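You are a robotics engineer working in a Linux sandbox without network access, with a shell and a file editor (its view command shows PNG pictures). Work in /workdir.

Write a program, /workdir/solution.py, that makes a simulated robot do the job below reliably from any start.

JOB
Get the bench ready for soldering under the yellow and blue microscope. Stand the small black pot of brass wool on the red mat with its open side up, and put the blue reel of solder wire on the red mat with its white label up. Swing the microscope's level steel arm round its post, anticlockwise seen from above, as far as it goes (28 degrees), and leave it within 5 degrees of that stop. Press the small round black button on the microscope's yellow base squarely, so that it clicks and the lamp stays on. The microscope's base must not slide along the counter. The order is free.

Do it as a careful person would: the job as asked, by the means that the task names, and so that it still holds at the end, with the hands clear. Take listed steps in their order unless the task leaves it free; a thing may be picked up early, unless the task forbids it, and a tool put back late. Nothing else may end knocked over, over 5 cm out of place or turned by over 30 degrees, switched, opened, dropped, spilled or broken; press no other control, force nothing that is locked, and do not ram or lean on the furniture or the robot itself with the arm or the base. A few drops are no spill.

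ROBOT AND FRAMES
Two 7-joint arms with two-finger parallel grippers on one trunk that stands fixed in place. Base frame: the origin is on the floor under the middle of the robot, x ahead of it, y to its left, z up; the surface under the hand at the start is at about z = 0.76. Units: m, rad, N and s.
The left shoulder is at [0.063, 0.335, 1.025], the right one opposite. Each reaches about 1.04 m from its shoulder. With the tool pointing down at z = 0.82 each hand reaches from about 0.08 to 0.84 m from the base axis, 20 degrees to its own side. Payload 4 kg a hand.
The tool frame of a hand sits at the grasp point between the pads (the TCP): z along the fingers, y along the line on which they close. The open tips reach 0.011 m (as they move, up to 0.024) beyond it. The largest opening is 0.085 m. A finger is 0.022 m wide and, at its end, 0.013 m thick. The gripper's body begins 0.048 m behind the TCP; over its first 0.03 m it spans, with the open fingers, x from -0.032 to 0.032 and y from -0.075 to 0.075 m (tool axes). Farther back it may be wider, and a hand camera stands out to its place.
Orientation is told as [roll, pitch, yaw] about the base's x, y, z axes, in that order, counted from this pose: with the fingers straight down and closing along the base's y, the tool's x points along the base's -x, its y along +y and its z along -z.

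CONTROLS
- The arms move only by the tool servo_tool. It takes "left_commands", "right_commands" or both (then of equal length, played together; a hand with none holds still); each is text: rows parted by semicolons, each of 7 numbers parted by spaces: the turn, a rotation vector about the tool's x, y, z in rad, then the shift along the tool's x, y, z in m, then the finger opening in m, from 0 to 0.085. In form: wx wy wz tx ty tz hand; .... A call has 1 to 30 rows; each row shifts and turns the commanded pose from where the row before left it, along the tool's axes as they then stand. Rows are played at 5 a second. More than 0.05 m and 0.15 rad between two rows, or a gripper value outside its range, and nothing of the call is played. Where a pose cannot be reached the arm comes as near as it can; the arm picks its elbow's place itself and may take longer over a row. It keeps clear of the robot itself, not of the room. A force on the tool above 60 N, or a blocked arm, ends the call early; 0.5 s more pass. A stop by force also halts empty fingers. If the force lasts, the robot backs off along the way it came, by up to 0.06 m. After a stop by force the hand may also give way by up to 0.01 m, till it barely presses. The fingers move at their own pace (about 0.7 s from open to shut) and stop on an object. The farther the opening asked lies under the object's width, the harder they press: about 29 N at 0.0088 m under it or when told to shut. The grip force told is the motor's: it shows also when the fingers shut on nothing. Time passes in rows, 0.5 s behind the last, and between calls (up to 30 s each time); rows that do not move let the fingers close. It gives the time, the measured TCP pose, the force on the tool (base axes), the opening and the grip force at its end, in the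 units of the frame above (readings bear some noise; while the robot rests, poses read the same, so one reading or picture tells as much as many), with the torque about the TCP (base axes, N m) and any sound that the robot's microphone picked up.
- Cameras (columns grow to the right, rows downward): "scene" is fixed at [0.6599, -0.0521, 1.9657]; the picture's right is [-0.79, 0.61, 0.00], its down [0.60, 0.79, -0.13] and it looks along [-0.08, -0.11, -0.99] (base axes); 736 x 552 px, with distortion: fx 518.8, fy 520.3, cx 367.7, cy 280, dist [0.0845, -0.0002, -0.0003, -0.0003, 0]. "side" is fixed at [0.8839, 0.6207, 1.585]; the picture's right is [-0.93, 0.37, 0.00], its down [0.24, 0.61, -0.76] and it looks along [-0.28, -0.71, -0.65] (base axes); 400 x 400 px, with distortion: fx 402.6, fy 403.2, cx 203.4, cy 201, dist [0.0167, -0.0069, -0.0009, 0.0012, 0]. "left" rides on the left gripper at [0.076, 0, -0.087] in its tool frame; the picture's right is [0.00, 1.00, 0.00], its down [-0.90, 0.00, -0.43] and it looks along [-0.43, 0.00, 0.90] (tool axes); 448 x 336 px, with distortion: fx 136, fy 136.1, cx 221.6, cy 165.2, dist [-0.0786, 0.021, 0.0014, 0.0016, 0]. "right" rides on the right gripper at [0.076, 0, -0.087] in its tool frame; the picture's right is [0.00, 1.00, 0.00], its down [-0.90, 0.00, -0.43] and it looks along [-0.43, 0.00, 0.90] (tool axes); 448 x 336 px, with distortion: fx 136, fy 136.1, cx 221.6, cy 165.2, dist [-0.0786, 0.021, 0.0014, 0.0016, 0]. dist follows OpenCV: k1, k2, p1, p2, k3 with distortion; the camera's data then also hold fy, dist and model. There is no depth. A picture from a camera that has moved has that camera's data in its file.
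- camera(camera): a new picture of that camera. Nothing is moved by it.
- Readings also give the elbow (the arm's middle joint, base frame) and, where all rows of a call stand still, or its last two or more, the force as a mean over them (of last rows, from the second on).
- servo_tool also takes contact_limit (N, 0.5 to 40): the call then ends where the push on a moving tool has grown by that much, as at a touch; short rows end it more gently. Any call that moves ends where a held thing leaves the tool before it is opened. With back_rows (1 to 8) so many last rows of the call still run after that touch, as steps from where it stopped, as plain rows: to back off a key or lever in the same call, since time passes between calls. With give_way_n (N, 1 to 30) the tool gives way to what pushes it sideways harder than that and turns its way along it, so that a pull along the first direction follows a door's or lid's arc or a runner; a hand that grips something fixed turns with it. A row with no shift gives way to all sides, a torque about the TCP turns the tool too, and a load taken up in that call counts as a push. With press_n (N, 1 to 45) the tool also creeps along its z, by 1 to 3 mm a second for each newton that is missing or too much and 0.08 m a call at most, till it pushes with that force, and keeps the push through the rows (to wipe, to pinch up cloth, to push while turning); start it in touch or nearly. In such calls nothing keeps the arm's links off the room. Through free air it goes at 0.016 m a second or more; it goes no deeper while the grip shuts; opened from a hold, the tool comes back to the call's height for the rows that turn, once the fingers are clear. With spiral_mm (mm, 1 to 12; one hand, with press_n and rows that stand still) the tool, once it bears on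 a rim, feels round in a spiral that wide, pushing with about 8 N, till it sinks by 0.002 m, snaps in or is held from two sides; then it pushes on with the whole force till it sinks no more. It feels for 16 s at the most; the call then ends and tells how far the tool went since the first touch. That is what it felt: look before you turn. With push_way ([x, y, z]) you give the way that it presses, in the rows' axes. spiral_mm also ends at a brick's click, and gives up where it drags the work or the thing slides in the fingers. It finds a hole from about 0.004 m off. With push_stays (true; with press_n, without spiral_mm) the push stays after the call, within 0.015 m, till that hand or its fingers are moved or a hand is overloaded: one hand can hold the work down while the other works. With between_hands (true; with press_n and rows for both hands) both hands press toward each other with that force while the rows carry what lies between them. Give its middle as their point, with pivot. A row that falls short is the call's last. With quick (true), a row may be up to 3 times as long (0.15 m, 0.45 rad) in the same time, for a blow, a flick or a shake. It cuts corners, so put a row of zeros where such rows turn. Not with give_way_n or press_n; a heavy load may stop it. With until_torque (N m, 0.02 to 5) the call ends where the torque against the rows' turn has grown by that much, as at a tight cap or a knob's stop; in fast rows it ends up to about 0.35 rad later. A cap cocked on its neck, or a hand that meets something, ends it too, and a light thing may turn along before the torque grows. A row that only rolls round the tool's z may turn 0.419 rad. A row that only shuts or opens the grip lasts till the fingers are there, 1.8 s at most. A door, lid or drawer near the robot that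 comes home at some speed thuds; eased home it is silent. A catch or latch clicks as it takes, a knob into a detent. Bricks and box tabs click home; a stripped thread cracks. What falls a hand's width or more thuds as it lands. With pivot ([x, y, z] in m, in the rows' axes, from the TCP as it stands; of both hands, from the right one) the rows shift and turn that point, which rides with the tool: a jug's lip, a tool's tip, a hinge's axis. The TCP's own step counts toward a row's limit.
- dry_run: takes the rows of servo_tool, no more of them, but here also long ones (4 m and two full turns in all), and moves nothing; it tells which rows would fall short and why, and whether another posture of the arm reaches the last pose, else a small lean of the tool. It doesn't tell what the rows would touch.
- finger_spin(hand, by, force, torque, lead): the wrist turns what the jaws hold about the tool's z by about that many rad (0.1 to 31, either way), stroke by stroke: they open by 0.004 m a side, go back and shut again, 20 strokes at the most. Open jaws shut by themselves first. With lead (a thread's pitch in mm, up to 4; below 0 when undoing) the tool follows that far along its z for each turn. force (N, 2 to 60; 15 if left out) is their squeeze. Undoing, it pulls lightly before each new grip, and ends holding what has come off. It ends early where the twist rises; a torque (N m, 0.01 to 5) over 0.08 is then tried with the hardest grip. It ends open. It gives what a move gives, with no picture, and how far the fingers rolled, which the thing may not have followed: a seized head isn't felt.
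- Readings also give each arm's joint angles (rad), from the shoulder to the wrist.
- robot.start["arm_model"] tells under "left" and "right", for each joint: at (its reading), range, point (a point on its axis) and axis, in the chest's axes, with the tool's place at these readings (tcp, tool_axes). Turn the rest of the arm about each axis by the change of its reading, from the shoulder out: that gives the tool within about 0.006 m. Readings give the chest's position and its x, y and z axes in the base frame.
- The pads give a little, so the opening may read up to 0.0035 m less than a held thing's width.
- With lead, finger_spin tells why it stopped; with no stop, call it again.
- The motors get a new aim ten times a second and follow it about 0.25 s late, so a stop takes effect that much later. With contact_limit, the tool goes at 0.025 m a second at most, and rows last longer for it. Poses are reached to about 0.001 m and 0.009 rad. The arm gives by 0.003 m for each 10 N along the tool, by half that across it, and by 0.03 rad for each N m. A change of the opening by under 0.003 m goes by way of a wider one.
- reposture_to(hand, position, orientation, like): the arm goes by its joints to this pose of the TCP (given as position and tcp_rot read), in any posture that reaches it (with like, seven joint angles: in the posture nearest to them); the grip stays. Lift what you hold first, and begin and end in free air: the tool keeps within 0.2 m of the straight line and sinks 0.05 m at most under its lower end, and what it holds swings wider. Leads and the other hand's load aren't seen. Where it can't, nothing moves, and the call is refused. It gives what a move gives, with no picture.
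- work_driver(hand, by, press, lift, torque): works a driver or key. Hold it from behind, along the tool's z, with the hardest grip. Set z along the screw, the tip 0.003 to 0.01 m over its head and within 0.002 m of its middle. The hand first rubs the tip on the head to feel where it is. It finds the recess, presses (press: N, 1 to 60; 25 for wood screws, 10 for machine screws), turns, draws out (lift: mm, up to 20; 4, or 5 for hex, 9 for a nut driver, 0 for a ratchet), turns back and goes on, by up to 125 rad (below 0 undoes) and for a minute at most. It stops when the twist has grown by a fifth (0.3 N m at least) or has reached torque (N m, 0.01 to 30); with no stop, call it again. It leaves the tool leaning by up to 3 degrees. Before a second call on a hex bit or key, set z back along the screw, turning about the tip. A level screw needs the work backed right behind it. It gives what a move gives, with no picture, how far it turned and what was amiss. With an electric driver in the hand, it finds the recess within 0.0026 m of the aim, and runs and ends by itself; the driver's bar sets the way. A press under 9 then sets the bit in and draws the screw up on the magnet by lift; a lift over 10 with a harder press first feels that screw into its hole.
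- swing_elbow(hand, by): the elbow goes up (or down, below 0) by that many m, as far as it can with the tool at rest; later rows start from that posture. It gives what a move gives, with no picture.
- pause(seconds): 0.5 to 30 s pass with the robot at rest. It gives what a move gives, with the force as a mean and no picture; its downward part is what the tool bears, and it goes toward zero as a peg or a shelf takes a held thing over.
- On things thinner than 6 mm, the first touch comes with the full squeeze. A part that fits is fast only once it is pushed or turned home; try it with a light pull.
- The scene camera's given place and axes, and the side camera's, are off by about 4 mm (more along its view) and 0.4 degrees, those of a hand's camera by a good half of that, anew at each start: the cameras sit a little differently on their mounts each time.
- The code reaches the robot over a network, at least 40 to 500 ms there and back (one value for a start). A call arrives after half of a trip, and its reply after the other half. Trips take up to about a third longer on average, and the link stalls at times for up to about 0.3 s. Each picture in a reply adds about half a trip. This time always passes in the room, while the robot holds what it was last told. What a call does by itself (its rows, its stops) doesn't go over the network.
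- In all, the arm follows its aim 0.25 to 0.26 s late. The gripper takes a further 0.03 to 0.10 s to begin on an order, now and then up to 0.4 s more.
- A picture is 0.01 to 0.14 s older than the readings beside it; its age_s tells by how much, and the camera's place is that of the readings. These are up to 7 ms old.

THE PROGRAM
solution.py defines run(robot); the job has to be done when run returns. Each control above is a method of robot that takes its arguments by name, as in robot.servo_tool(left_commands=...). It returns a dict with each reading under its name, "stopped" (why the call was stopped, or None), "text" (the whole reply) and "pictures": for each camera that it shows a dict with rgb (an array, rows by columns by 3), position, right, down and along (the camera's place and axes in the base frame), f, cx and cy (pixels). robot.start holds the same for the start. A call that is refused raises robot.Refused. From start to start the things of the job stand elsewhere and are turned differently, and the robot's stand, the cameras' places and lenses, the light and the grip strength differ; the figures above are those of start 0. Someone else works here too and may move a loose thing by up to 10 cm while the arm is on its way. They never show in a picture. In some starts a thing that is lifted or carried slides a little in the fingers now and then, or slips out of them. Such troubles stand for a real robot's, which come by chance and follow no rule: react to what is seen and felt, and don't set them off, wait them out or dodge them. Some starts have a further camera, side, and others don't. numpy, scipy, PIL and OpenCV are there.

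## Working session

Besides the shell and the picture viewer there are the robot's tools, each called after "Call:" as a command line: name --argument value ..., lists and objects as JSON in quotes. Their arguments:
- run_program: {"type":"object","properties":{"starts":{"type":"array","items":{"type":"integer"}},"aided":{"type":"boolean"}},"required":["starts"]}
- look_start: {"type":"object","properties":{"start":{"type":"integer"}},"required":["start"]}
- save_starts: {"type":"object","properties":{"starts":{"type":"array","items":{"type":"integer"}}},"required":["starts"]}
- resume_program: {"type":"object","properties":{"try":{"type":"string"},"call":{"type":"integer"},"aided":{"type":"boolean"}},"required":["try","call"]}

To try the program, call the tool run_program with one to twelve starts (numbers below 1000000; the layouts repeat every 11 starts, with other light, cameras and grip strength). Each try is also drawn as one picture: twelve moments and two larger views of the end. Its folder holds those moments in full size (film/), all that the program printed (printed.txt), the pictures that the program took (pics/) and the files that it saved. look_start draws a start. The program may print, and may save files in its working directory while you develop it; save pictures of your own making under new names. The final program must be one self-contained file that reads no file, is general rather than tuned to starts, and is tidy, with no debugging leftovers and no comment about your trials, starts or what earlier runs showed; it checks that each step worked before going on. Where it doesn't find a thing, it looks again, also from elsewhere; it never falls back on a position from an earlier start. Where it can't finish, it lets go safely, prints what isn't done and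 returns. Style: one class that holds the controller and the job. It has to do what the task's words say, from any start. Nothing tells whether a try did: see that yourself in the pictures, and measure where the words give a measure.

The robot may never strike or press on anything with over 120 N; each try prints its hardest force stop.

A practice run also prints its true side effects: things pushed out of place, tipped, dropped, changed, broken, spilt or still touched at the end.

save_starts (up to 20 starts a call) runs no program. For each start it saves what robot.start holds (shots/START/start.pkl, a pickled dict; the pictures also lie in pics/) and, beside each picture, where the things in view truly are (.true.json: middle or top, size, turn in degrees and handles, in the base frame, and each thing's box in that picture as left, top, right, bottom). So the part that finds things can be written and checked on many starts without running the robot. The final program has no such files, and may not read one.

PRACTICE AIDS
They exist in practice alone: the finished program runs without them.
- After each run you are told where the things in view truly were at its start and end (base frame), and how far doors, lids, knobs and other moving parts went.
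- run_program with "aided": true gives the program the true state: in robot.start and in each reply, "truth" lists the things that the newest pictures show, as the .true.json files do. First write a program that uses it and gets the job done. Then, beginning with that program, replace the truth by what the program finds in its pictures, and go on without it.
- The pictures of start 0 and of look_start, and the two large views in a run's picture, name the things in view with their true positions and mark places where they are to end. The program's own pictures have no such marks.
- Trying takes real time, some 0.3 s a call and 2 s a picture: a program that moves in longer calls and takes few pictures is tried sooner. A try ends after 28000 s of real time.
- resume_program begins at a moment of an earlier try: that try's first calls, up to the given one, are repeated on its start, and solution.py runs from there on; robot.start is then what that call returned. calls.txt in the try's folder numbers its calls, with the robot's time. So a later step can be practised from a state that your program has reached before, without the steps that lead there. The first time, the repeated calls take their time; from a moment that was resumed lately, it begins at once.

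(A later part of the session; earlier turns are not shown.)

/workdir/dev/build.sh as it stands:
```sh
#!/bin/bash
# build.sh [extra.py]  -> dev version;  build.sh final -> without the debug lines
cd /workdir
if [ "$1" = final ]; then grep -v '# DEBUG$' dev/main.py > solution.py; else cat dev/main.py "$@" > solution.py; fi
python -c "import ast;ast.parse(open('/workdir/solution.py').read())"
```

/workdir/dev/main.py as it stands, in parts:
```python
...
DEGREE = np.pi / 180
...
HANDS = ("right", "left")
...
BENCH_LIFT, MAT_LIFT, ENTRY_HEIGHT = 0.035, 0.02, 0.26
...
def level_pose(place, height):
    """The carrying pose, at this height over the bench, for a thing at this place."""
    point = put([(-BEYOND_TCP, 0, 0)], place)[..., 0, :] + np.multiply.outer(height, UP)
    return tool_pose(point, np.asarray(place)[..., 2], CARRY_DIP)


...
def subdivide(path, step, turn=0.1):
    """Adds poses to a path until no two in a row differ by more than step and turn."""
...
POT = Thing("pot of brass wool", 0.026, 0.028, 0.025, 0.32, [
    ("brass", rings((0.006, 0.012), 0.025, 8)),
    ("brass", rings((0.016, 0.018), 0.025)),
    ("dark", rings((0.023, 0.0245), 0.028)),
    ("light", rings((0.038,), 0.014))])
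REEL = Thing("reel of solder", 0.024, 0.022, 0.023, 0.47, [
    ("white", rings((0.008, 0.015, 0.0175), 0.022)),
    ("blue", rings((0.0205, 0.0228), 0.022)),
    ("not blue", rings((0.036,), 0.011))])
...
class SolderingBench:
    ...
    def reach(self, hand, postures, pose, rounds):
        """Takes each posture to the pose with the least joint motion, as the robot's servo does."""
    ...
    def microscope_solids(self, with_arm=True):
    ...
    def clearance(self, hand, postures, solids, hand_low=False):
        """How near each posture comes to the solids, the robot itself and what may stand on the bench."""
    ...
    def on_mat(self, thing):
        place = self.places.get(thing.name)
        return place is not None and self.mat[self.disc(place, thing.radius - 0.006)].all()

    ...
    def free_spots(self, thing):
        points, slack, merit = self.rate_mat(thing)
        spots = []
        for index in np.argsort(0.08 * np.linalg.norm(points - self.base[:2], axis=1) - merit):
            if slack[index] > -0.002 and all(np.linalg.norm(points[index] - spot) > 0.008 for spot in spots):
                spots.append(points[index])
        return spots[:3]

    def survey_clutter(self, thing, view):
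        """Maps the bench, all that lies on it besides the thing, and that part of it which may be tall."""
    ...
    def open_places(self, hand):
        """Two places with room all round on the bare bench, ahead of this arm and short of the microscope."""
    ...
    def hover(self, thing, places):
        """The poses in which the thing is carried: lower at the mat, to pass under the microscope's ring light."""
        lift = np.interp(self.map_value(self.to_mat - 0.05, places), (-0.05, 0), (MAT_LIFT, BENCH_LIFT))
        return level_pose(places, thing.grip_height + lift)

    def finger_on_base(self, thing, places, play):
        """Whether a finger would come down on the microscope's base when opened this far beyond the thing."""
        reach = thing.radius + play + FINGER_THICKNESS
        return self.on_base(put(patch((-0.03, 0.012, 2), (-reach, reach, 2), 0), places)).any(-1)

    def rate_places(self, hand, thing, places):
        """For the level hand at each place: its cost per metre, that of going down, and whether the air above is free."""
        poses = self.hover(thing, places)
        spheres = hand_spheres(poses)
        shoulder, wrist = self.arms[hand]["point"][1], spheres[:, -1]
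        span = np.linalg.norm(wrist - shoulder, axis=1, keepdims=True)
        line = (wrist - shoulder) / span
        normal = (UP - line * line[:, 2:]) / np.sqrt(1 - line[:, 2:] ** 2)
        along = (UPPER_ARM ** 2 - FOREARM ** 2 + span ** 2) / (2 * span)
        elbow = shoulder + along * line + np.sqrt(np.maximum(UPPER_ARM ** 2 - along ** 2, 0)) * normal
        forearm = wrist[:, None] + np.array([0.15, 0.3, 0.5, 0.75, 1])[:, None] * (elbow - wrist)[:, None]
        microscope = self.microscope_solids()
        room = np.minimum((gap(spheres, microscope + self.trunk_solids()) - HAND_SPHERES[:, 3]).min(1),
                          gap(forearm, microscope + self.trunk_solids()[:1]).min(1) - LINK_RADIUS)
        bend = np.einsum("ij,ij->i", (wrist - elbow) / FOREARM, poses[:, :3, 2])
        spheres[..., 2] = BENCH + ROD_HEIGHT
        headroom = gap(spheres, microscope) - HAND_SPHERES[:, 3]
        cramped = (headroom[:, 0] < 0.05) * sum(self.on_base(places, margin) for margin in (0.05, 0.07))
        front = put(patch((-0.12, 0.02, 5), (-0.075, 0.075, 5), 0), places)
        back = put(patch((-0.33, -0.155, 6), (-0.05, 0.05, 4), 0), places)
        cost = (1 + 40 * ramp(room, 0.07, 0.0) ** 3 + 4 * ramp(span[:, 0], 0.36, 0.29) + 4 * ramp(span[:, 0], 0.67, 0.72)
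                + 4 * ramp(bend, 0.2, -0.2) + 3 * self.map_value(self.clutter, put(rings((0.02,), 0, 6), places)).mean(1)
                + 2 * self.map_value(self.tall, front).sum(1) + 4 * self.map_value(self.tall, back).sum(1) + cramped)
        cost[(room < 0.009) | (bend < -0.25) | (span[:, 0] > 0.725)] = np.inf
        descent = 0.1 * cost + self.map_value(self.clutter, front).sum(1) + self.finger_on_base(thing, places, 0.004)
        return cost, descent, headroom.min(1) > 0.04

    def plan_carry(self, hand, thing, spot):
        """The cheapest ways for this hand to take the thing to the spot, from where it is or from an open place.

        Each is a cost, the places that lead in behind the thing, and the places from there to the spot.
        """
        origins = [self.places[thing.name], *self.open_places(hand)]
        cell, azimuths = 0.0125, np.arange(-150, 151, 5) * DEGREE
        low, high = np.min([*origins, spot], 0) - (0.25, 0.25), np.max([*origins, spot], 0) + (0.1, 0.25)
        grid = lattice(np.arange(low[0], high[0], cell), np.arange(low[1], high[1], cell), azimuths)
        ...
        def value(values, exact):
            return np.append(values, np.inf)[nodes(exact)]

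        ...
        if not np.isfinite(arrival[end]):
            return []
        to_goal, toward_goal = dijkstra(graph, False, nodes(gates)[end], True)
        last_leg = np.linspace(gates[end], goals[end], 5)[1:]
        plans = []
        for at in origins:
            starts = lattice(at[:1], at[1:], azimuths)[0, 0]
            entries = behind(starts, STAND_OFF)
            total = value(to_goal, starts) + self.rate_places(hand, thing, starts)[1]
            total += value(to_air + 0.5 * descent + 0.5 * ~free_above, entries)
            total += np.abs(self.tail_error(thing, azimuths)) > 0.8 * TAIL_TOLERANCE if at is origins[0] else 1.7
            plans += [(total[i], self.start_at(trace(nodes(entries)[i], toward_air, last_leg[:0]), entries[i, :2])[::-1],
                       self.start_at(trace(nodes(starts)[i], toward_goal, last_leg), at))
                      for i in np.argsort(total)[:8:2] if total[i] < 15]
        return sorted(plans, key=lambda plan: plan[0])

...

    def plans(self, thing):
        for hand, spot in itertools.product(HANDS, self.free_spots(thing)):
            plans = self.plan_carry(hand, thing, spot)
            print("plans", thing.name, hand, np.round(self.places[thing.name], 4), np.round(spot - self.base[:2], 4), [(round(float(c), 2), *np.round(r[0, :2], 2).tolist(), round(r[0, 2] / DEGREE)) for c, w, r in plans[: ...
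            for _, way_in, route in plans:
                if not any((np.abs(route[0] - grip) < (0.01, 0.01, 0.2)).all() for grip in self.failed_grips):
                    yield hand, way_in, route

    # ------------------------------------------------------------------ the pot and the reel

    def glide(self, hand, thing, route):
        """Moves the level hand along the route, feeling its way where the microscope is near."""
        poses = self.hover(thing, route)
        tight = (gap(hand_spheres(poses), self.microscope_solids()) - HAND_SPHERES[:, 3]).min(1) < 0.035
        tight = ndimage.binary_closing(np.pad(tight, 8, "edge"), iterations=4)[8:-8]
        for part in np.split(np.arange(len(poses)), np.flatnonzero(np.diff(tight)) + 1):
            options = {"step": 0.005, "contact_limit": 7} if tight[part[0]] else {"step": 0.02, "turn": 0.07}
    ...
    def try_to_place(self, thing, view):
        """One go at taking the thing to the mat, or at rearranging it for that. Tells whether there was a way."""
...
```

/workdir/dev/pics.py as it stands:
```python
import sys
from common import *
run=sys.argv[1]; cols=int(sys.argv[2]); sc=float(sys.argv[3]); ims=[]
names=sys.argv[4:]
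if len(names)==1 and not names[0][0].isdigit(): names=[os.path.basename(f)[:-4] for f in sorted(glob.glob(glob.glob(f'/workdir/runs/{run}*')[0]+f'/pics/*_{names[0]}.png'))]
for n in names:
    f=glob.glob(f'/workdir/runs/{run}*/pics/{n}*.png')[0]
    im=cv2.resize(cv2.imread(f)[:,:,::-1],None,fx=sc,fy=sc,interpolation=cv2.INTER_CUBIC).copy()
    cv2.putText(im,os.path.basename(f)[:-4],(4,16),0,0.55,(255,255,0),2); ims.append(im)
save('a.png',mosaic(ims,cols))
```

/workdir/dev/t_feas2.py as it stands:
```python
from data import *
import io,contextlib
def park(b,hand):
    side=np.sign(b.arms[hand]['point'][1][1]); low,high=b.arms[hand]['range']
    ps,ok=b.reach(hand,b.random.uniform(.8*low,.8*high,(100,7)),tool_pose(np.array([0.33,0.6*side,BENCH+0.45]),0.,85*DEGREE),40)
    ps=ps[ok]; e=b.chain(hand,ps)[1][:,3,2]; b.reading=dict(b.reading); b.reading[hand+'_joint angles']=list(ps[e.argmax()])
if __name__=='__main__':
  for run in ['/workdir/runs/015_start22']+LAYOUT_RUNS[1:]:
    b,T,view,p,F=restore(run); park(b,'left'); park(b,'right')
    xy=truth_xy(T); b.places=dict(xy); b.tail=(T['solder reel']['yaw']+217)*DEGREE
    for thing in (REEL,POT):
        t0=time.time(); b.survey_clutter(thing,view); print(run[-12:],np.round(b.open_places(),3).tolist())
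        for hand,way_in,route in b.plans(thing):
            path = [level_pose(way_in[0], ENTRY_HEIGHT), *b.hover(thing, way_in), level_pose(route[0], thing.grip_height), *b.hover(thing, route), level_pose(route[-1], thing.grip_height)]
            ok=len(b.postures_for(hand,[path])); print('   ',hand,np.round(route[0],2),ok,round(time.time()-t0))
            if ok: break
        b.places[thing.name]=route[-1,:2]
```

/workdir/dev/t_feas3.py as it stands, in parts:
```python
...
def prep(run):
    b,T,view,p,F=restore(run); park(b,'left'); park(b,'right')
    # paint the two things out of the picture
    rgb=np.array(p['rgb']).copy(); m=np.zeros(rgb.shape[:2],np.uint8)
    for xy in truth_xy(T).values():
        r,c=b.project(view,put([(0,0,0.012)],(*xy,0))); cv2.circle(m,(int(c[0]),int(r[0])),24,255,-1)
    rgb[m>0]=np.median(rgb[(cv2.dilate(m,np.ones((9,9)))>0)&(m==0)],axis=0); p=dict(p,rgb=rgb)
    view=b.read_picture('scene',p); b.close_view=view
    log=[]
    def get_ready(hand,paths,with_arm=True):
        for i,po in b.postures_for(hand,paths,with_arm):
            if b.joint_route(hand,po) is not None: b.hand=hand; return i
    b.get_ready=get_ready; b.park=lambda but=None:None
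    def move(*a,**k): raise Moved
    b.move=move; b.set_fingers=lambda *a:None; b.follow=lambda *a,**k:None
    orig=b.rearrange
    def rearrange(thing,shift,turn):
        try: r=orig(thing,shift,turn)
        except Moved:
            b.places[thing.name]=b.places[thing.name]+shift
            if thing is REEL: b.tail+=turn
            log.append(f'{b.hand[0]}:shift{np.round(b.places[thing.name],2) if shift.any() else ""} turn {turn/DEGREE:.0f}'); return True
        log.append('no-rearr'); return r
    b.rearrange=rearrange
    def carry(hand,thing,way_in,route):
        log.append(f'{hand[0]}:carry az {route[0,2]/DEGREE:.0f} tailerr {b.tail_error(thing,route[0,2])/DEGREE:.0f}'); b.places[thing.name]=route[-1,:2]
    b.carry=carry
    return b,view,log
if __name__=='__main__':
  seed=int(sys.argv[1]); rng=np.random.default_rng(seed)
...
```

```bash
cd /workdir; grep -v "label\|^  grip\|  seen\|align" runs/017_start0/printed.txt | cut -c1-170 | sed -n 10,62p; echo ======; grep  "DROP\|left at\|trouble\|touched\|no grip\|from above\|lost" runs/017_start7/printed.txt | cut -c1-150; cat > dev/times.py <<'EOF'
import sys,glob,os
run=glob.glob(f'/workdir/runs/{sys.argv[1]}')[0]; t0,t1=float(sys.argv[2]),float(sys.argv[3])
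calls=[l.split() for l in open(f'{run}/calls.txt')]
cams=[float(c[1]) for c in calls if c[3]=='camera']
files=[f for f in sorted(glob.glob(f'{run}/pics/*.png')) if not os.path.basename(f).startswith('000')]
print(*[os.path.basename(f)[:-4] for t,f in zip(cams,files) if t0<=t<=t1 and (len(sys.argv)<5 or sys.argv[4] in f)])
EOF
python dev/times.py 017_start0 900 1020
```

```text
    score pot of brass wool scene 0.7 [ 0.417  -0.2526] 156.0
    score reel of solder scene 0.81 [ 0.2752 -0.1055] 156.0
    score reel of solder right 0.83 [ 0.2725 -0.1052] 179.9
  from above right [ 0.27247955 -0.1051987 ] shift [0. 0.] turn by 0
plans reel of solder right [ 0.2725 -0.1052] [0.2887 0.248 ] [(3.66, 0.27, -0.11, -80), (3.78, 0.32, -0.16, -65), (3.93, 0.32, -0.16, -75)]
    score reel of solder right 0.82 [ 0.2722 -0.1053] 218.5
  from above right [ 0.27219799 -0.1052727 ] shift [ 0.046 -0.055] turn by 49
  rearranged None
  down True [0.3176, -0.1603, 0.7883] [0.6, 0.2, 0.0]
    score reel of solder right 0.83 [ 0.3177 -0.1602] 247.4
plans reel of solder right [ 0.3177 -0.1602] [0.2887 0.248 ] [(2.03, 0.32, -0.16, -65), (2.16, 0.32, -0.16, -75), (2.28, 0.32, -0.16, -60)]
    score reel of solder right 0.86 [ 0.3162 -0.16  ] 292.9
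    score reel of solder right 0.91 [ 0.3157 -0.1589] 298.9
DROP reel of solder [ 0.002  0.193 -0.017] 310.4
  carried dropped 0.0505 [0.5967, -0.0777, 0.818]
    score reel of solder right 0.53 [ 0.6082 -0.1129] 317.3
  left at [ 0.60819595 -0.1129396 ]
plans reel of solder right [ 0.6082 -0.1129] [0.2887 0.248 ] [(3.73, 0.32, -0.16, -65), (3.85, 0.32, -0.16, -75), (3.96, 0.32, -0.16, -60)]
    score reel of solder right 0.65 [ 0.6063 -0.1132] 380.3
  touched 0.0177
    score reel of solder right 0.63 [ 0.6064 -0.1136] 391.3
  left at [ 0.60644578 -0.11356748]
plans reel of solder right [ 0.6064 -0.1136] [0.2887 0.248 ] [(3.72, 0.32, -0.16, -65), (3.85, 0.32, -0.16, -75), (3.96, 0.32, -0.16, -60)]
    score reel of solder right 0.62 [ 0.6058 -0.113 ] 456.3
  touched 0.0177
    score reel of solder right 0.63 [ 0.6061 -0.1132] 468.4
  left at [ 0.60612935 -0.11318489]
plans reel of solder right [ 0.6061 -0.1132] [0.2887 0.248 ] [(3.72, 0.32, -0.16, -65), (3.85, 0.32, -0.16, -75), (3.96, 0.32, -0.16, -60)]
plans reel of solder right [ 0.6061 -0.1132] [0.2967 0.248 ] [(3.9, 0.32, -0.16, -65), (4.02, 0.32, -0.16, -75), (4.14, 0.32, -0.16, -60)]
plans reel of solder right [ 0.6061 -0.1132] [0.3047 0.246 ] [(4.13, 0.32, -0.16, -65), (4.25, 0.32, -0.16, -75), (4.36, 0.32, -0.16, -60)]
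plans reel of solder left [ 0.6061 -0.1132] [0.2887 0.248 ] []
plans reel of solder left [ 0.6061 -0.1132] [0.2967 0.248 ] []
plans reel of solder left [ 0.6061 -0.1132] [0.3047 0.246 ] []
trouble no safe way to carry it there has worked
plans pot of brass wool right [ 0.417  -0.2526] [0.3007 0.25  ] [(3.85, 0.42, -0.25, -50), (3.87, 0.42, -0.25, -60), (3.9, 0.42, -0.25, -70)]
    score pot of brass wool right 0.78 [ 0.4113 -0.2515] 540.3
    score pot of brass wool right 0.89 [ 0.4113 -0.2505] 547.1
DROP pot of brass wool [-0.046  0.271  0.17 ] 558.7
  carried dropped 0.0543 [0.5497, -0.0005, 0.8199]
    score pot of brass wool right 0.59 [0.5588 0.0052] 566.9
  left at [0.55882046 0.00516255]
plans pot of brass wool right [0.5588 0.0052] [0.3007 0.25  ] [(4.29, 0.56, 0.01, -5), (4.42, 0.56, 0.01, 5), (4.62, 0.56, 0.01, 10)]
    score pot of brass wool right 0.69 [0.5581 0.0026] 614.1
    score pot of brass wool right 0.87 [0.5582 0.0034] 620.9
DROP pot of brass wool [0.079 0.205 0.433] 630.8
  carried dropped 0.054 [0.6755, -0.0691, 0.8196]
    score pot of brass wool right 0.58 [ 0.6744 -0.061 ] 638.0
  left at [ 0.67443837 -0.06101412]
plans pot of brass wool right [ 0.6744 -0.061 ] [0.3007 0.25  ] [(6.21, 0.37, -0.17, -60), (6.26, 0.37, -0.27, -60), (6.28, 0.37, -0.27, -70)]
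plans pot of brass wool right [ 0.6744 -0.061 ] [0.3087 0.248 ] [(6.29, 0.37, -0.17, -60), (6.32, 0.37, -0.27, -60), (6.34, 0.37, -0.27, -70)]
plans pot of brass wool right [ 0.6744 -0.061 ] [0.2827 0.248 ] [(5.56, 0.37, -0.17, -60), (5.61, 0.37, -0.27, -60), (5.63, 0.37, -0.27, -70)]
    score pot of brass wool right 0.69 [ 0.6723 -0.0586] 711.2
    score pot of brass wool right 0.87 [ 0.6713 -0.0583] 717.2
======
  from above right [ 0.37175546 -0.15556074] shift [0. 0.] turn by 0
  from above right [ 0.37175546 -0.15512271] shift [0. 0.] turn by -62
DROP reel of solder [-0.026  0.192  0.924] 285.2
  left at [ 0.571      -0.00244114]
  from above right [ 0.57       -0.00338647] shift [-0.249 -0.354] turn by -160
DROP reel of solder [0.061 0.187 0.345] 451.4
  left at [0.65704484 0.01111597]
DROP reel of solder [0.199 0.207 0.345] 543.4
  left at [0.80622195 0.03242917]
  left at [0.88579123 0.06981225]
DROP pot of brass wool [-0.057  0.179  1.061] 740.5
  left at [0.54123255 0.00464852]
DROP pot of brass wool [0.099 0.204 0.432] 827.0
  left at [0.68909399 0.03468407]
DROP pot of brass wool [0.162 0.218 0.431] 909.2
  left at [0.75388997 0.04547391]
  left at [0.82364255 0.07555663]
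429_right 433_right 437_right 441_right 452_scene 463_right 467_right 472_right 476_right 480_right
```

```bash
cd /workdir/dev; python pics.py 017_start0 3 1.0 $(python times.py 017_start0 312 319 right) 433_right 437_right 472_right 476_right 480_right
```

```text
(no output)
```

View /workdir/view/a.png

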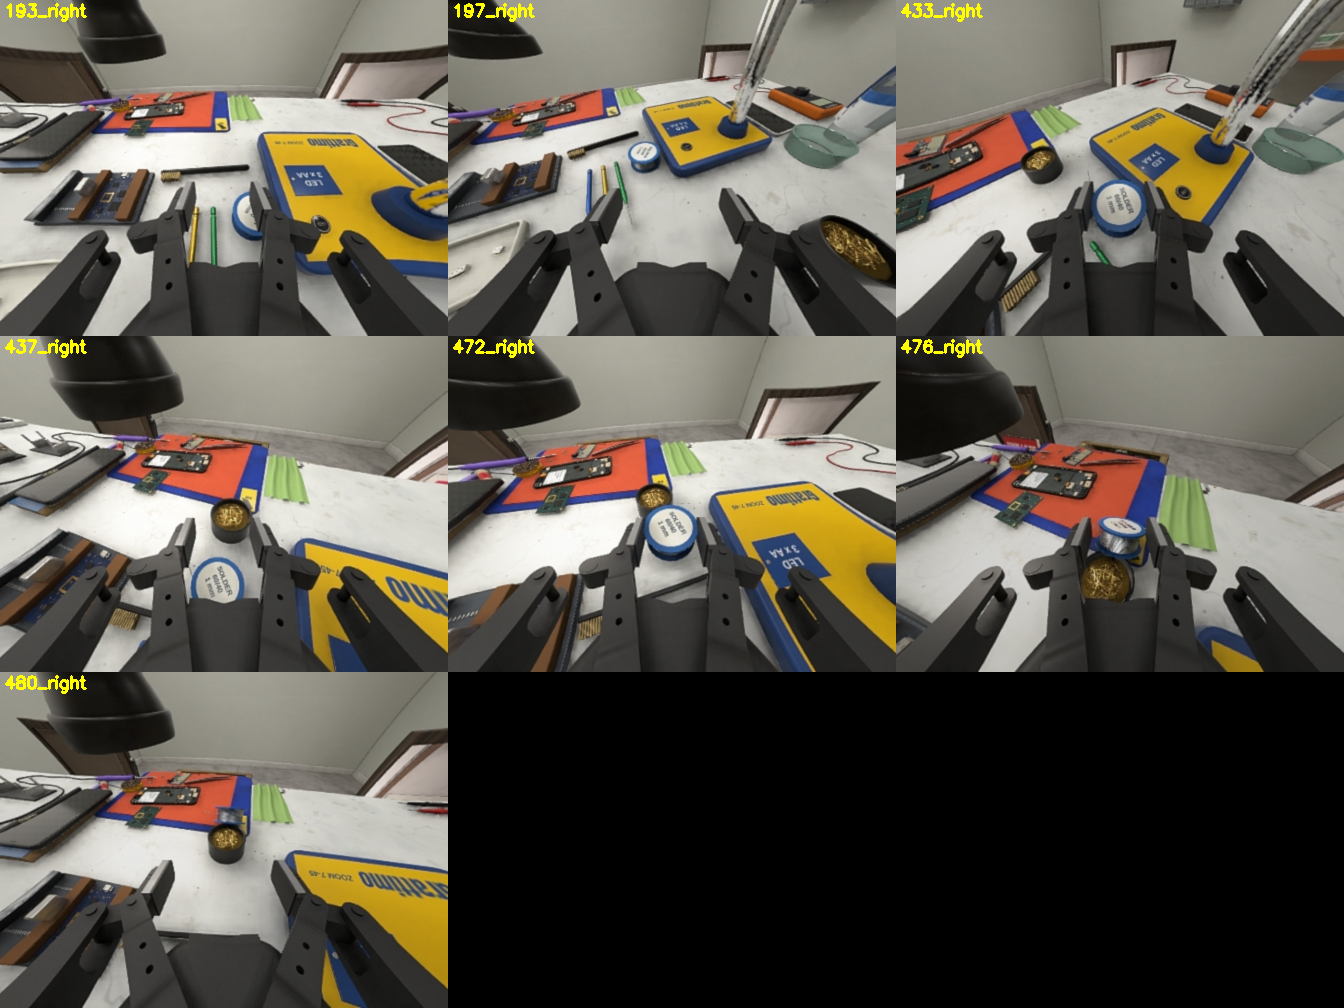

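```bash
cd /workdir/dev; python - <<'EOF'
s=open('main.py').read()
def rep(a,b):
    global s
    assert s.count(a)==1,(s.count(a),a)
    s=s.replace(a,b)
rep(''' + self.finger_on_base(thing, places, 0.004)
        return cost''','''
        return cost''')
rep('''            total = value(to_goal, starts) + self.rate_places(hand, thing, starts)[1]
            total += value(to_air + 0.5 * descent + 0.5 * ~free_above, entries)
''','''            total = (value(to_air + 0.5 * descent + 0.5 * ~free_above, entries)
                     + self.rate_grips(hand, thing, starts) + value(to_goal, starts))
''')
rep('''    def plan_carry(self, hand, thing, spot):''','''    def rate_grips(self, hand, thing, places):
        """The cost of gripping the thing from each place. A grip that has failed is not tried again."""
        cost = self.rate_places(hand, thing, places)[1]
        cost += 2 * sum(self.finger_on_base(thing, places, play) for play in (0.0, 0.004, 0.007))
        for grip in self.failed_grips:
            cost[(np.abs(places - grip) < (0.008, 0.008, 0.15)).all(1)] = np.inf
        return cost

    def plan_carry(self, hand, thing, spot):''')
rep('''if total[i] < 15]''','''if total[i] < 20]''')
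a=s.index('    def plans(self'); b=s.index('    # ------------------------------------------------------------------ the pot and the reel')
s=s[:a]+'''    def plans(self, thing):
        """Ways to the mat and, for a thing that lies too awkwardly for those, ways back to an open place."""
        goals = list(itertools.product(HANDS, self.free_spots(thing)))
        if goals and not self.on_mat(thing):
            goals += [(hand, self.open_places(HANDS[0])[0]) for hand in HANDS]
        for hand, spot in goals:
            plans = self.plan_carry(hand, thing, spot)
            print("plans", thing.name, hand, np.round(self.places[thing.name], 4), np.round(spot - self.base[:2], 4), [(round(float(c), 2), *np.round(r[0, :2], 2).tolist(), round(r[0, 2] / DEGREE)) for c, w, r in plans[:3]])  # DEBUG
            for _, way_in, route in plans:
                yield hand, way_in, route

'''+s[b:]
open('main.py','w').write(s)
EOF
./build.sh; cat > t_feas4.py <<'EOF'
from t_feas3 import *
runs=[LAYOUT_RUNS[i] for i in map(int,sys.argv[1:])]
for run in runs:
  for rel in ((-0.03,0.156),(0.01,0.156),(0.04,0.157),(0.08,0.165),(0.11,0.18),(0.18,0.16),(0.05,0.08)):
    b,view,log=prep(run); b.places={REEL.name:b.base[:2]+rel,POT.name:np.array([0.3,-0.45])}; b.tail=0.2; t0=time.time()
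    carry=b.carry
    def c2(hand,thing,w,r): carry(hand,thing,w,r); log.append(f'fob {[int(b.finger_on_base(thing,r[0],p)) for p in (0,0.004)]} to {np.round(r[-1,:2],2)}')
    b.carry=c2
    with contextlib.redirect_stdout(io.StringIO()):
        for _ in range(4):
            if not b.try_to_place(REEL,view): log.append('FAIL'); break
            if b.on_mat(REEL): break
    print(np.round(b.base[:2],2),rel,*[l for l in log if l!='no-rearr'],f'{time.time()-t0:.0f}s',flush=True)
EOF
export OMP_NUM_THREADS=1 OPENBLAS_NUM_THREADS=1; (timeout 570 python t_feas4.py 1 3 > f1.out 2>&1 & timeout 570 python t_feas4.py 8 7 > f2.out 2>&1; wait); cat f1.out f2.out
```

```text
[ 0.6  -0.32] (-0.03, 0.156) r:shift[ 0.37 -0.26] turn -71 r:carry az -60 tailerr 0 fob [0, 0] to [ 0.89 -0.07] 17s
[ 0.6  -0.32] (0.01, 0.156) r:carry az -45 tailerr -56 fob [1, 1] to [ 0.89 -0.07] 22s
[ 0.6  -0.32] (0.04, 0.157) r:carry az -25 tailerr -36 fob [1, 1] to [ 0.89 -0.07] 16s
[ 0.6  -0.32] (0.08, 0.165) FAIL 104s
[ 0.6  -0.32] (0.11, 0.18) FAIL 96s
[ 0.6  -0.32] (0.18, 0.16) FAIL 91s
[ 0.6  -0.32] (0.05, 0.08) FAIL 92s
[ 0.65 -0.22] (-0.03, 0.156) r:shift[ 0.43 -0.17] turn -56 r:carry az -45 tailerr 0 fob [0, 0] to [0.94 0.02] 19s
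[ 0.65 -0.22] (0.01, 0.156) r:carry az -45 tailerr -56 fob [1, 1] to [0.94 0.02] 17s
[ 0.65 -0.22] (0.04, 0.157) r:carry az -35 tailerr -46 fob [1, 1] to [0.94 0.02] 14s
[ 0.6  -0.07] (-0.03, 0.156) l:shift[ 0.32 -0.18] turn -76 r:carry az -65 tailerr 0 fob [0, 0] to [0.89 0.17] 28s
[ 0.6  -0.07] (0.01, 0.156) r:carry az -30 tailerr -41 fob [1, 1] to [0.89 0.17] 18s
[ 0.6  -0.07] (0.04, 0.157) r:carry az -20 tailerr -31 fob [1, 1] to [0.89 0.17] 17s
[ 0.6  -0.07] (0.08, 0.165) r:carry az -25 tailerr -36 fob [1, 1] to [0.89 0.17] 16s
[ 0.6  -0.07] (0.11, 0.18) r:carry az -10 tailerr -21 fob [0, 0] to [0.89 0.17] 14s
[ 0.6  -0.07] (0.18, 0.16) l:carry az 5 tailerr -6 fob [0, 0] to [0.89 0.17] 61s
[ 0.6  -0.07] (0.05, 0.08) FAIL 118s
[ 0.6  -0.17] (-0.03, 0.156) r:shift[ 0.37 -0.27] turn -71 r:carry az -60 tailerr 0 fob [0, 0] to [0.88 0.07] 17s
[ 0.6  -0.17] (0.01, 0.156) r:carry az -45 tailerr -56 fob [1, 1] to [0.88 0.07] 23s
[ 0.6  -0.17] (0.04, 0.157) r:carry az -35 tailerr -46 fob [1, 1] to [0.88 0.07] 22s
[ 0.6  -0.17] (0.08, 0.165) r:carry az -45 tailerr -56 fob [0, 1] to [0.88 0.07] 15s
[ 0.6  -0.17] (0.11, 0.18) r:carry az -10 tailerr -21 fob [0, 0] to [0.88 0.07] 20s
[ 0.6  -0.17] (0.18, 0.16) r:carry az -25 tailerr -36 fob [0, 0] to [0.88 0.07] 16s
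```

```bash
cd /workdir/dev; cat > t_feas5.py <<'EOF'
from t_feas3 import *
def why(b,hand,path):
    low,high=b.arms[hand]['range']
    ps,ok=b.reach(hand,b.random.uniform(.8*low,.8*high,(160,7)),path[0],40); ps=ps[ok]
    if not len(ps): return 'entry unreachable'
    cl=b.clearance(hand,ps,b.microscope_solids()); out=f'reached {len(ps)} clear {(cl>0.03).sum()} best {cl.max():.3f}'
    ps=ps[cl>0.03]
    if not len(ps): return out
    P=subdivide(path,0.02); able=np.ones(len(ps),bool); tr=[]
    for pose in P:
        ps,r=b.reach(hand,ps,pose,3); able&=r; tr.append(ps)
    tr=np.array(tr); room=b.clearance(hand,tr.reshape(-1,7),b.microscope_solids(),True).reshape(len(tr),-1); slack=np.minimum(tr-low,high-tr)
    i=np.argmax(room.min(0)+able+np.minimum(slack.min((0,2)),0.11))
    return out+f' | able {able[i]} room {room[:,i].min():.4f} at {room[:,i].argmin()}/{len(P)} slack {slack[:,i].min():.2f}'
if __name__=='__main__':
  for run in (LAYOUT_RUNS[1],LAYOUT_RUNS[5]):
   for rel in ((0.11,0.18),(0.11,0.2),(0.18,0.2)):
    b,view,log=prep(run); b.places={REEL.name:b.base[:2]+rel,POT.name:np.array([0.3,-0.45])}; b.tail=0.2; b.survey_clutter(REEL,view); t=REEL
    for c,w,r in b.plan_carry('right',REEL,b.free_spots(REEL)[0]):
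        if np.linalg.norm(r[0,:2]-b.places[REEL.name])>0.01: continue
        path = [level_pose(w[0], ENTRY_HEIGHT), *b.hover(t, w), level_pose(r[0], t.grip_height), *b.hover(t, r), level_pose(r[-1], t.grip_height)]
        print(rel,round(c,2),np.round(w[0]-b.base,3),round(r[0,2]/DEGREE),len(w),why(b,'right',path))
EOF
python t_feas5.py
```

```text
(0.11, 0.18) 14.75 [ 0.019  0.206 -0.177] -10 10 reached 90 clear 40 best 0.044 | able True room 0.0200 at 44/49 slack 0.21
(0.11, 0.18) 15.39 [ 0.019  0.207 -0.352] -20 10 reached 108 clear 36 best 0.044 | able True room 0.0200 at 46/51 slack 0.59
(0.11, 0.18) 15.62 [ 0.02   0.206 -0.439] -25 10 reached 98 clear 30 best 0.044 | able True room 0.0200 at 47/52 slack 0.61
(0.11, 0.18) 16.17 [ 0.02   0.207 -0.526] -30 10 reached 106 clear 39 best 0.044 | able True room 0.0200 at 48/53 slack 0.61
(0.11, 0.2) 13.38 [ 0.019  0.207 -0.177] -10 10 reached 91 clear 40 best 0.045 | able True room 0.0200 at 45/50 slack 0.21
(0.11, 0.2) 14.55 [ 0.019  0.207 -0.09 ] 5 10 reached 113 clear 50 best 0.041 | able True room 0.0200 at 44/49 slack 0.31
(0.11, 0.2) 14.96 [ 0.019  0.206 -0.264] -15 10 reached 99 clear 33 best 0.044 | able True room 0.0200 at 46/51 slack 0.50
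(0.11, 0.2) 15.57 [ 0.032  0.231 -0.352] -20 9 reached 104 clear 36 best 0.045 | able True room 0.0200 at 46/51 slack 0.25
(0.18, 0.2) 17.24 [0.019 0.219 0.085] 10 16 reached 107 clear 72 best 0.040 | able True room 0.0200 at 44/49 slack 0.29
(0.18, 0.2) 17.59 [ 0.019  0.207 -0.09 ] 0 15 reached 113 clear 50 best 0.041 | able True room 0.0200 at 45/50 slack 0.28
(0.18, 0.2) 17.77 [0.019 0.219 0.085] 15 16 reached 119 clear 74 best 0.041 | able True room 0.0200 at 44/49 slack 0.26
(0.18, 0.2) 18.25 [ 0.019  0.207 -0.177] -10 16 reached 103 clear 34 best 0.044 | able True room 0.0182 at 32/53 slack 0.43
```

```bash
cd /workdir/dev; sed -i 's/; b.close_view=view$//' t_feas3.py; sed -i 's/for rel in ((-0.03,0.156).*/for rel in ((0.04,0.17),(0.08,0.165),(0.11,0.18),(0.12,0.22),(0.18,0.16),(0.19,0.21)):/' t_feas4.py
export OMP_NUM_THREADS=1 OPENBLAS_NUM_THREADS=1; (timeout 570 python t_feas4.py 1 5 > f1.out 2>&1 & timeout 570 python t_feas4.py 6 10 > f2.out 2>&1; wait); cat f1.out f2.out
```

```text
[ 0.6  -0.32] (0.04, 0.17) r:carry az -45 tailerr -56 fob [0, 0] to [ 0.89 -0.07] 24s
[ 0.6  -0.32] (0.08, 0.165) r:carry az -45 tailerr -56 fob [0, 1] to [ 0.89 -0.07] 28s
[ 0.6  -0.32] (0.11, 0.18) r:carry az -10 tailerr -21 fob [0, 0] to [ 0.89 -0.07] 25s
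[ 0.6  -0.32] (0.12, 0.22) r:carry az 0 tailerr -11 fob [0, 0] to [ 0.89 -0.07] 21s
[ 0.6  -0.32] (0.18, 0.16) r:carry az 0 tailerr -11 fob [0, 0] to [ 0.89 -0.07] 18s
[ 0.6  -0.32] (0.19, 0.21) r:carry az 0 tailerr -11 fob [0, 0] to [ 0.89 -0.07] 21s
[ 0.6  -0.32] (0.04, 0.17) r:carry az -45 tailerr -56 fob [0, 0] to [ 0.89 -0.08] 27s
[ 0.6  -0.32] (0.08, 0.165) r:carry az -45 tailerr -56 fob [0, 1] to [ 0.89 -0.08] 27s
[ 0.6  -0.32] (0.11, 0.18) r:carry az -10 tailerr -21 fob [0, 0] to [ 0.89 -0.08] 23s
[ 0.6  -0.32] (0.12, 0.22) r:carry az 0 tailerr -11 fob [0, 0] to [ 0.89 -0.08] 22s
[ 0.6  -0.32] (0.18, 0.16) r:carry az -25 tailerr -36 fob [0, 0] to [ 0.89 -0.08] 13s
[ 0.6  -0.32] (0.19, 0.21) r:carry az -5 tailerr -16 fob [0, 0] to [ 0.89 -0.08] 13s
[ 0.6  -0.32] (0.04, 0.17) r:carry az -45 tailerr -56 fob [0, 0] to [ 0.89 -0.07] 24s
[ 0.6  -0.32] (0.08, 0.165) r:carry az -45 tailerr -56 fob [0, 1] to [ 0.89 -0.07] 27s
[ 0.6  -0.32] (0.11, 0.18) r:carry az -10 tailerr -21 fob [0, 0] to [ 0.89 -0.07] 25s
[ 0.6  -0.32] (0.12, 0.22) r:carry az 0 tailerr -11 fob [0, 0] to [ 0.89 -0.07] 24s
[ 0.6  -0.32] (0.18, 0.16) r:carry az -25 tailerr -36 fob [0, 0] to [ 0.89 -0.07] 18s
[ 0.6  -0.32] (0.19, 0.21) r:carry az -5 tailerr -16 fob [0, 0] to [ 0.89 -0.07] 21s
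[ 0.65 -0.27] (0.04, 0.17) r:carry az -45 tailerr -56 fob [0, 0] to [ 0.94 -0.02] 29s
[ 0.65 -0.27] (0.08, 0.165) r:carry az -45 tailerr -56 fob [0, 1] to [ 0.94 -0.02] 29s
[ 0.65 -0.27] (0.11, 0.18) r:carry az -20 tailerr -31 fob [0, 0] to [ 0.94 -0.02] 25s
[ 0.65 -0.27] (0.12, 0.22) r:carry az 0 tailerr -11 fob [0, 0] to [ 0.94 -0.02] 21s
[ 0.65 -0.27] (0.18, 0.16) r:carry az -25 tailerr -36 fob [0, 0] to [ 0.94 -0.02] 15s
[ 0.65 -0.27] (0.19, 0.21) r:carry az -5 tailerr -16 fob [0, 0] to [ 0.94 -0.02] 13s
```

```bash
cd /workdir; dev/build.sh
```

```text
(no output)
```

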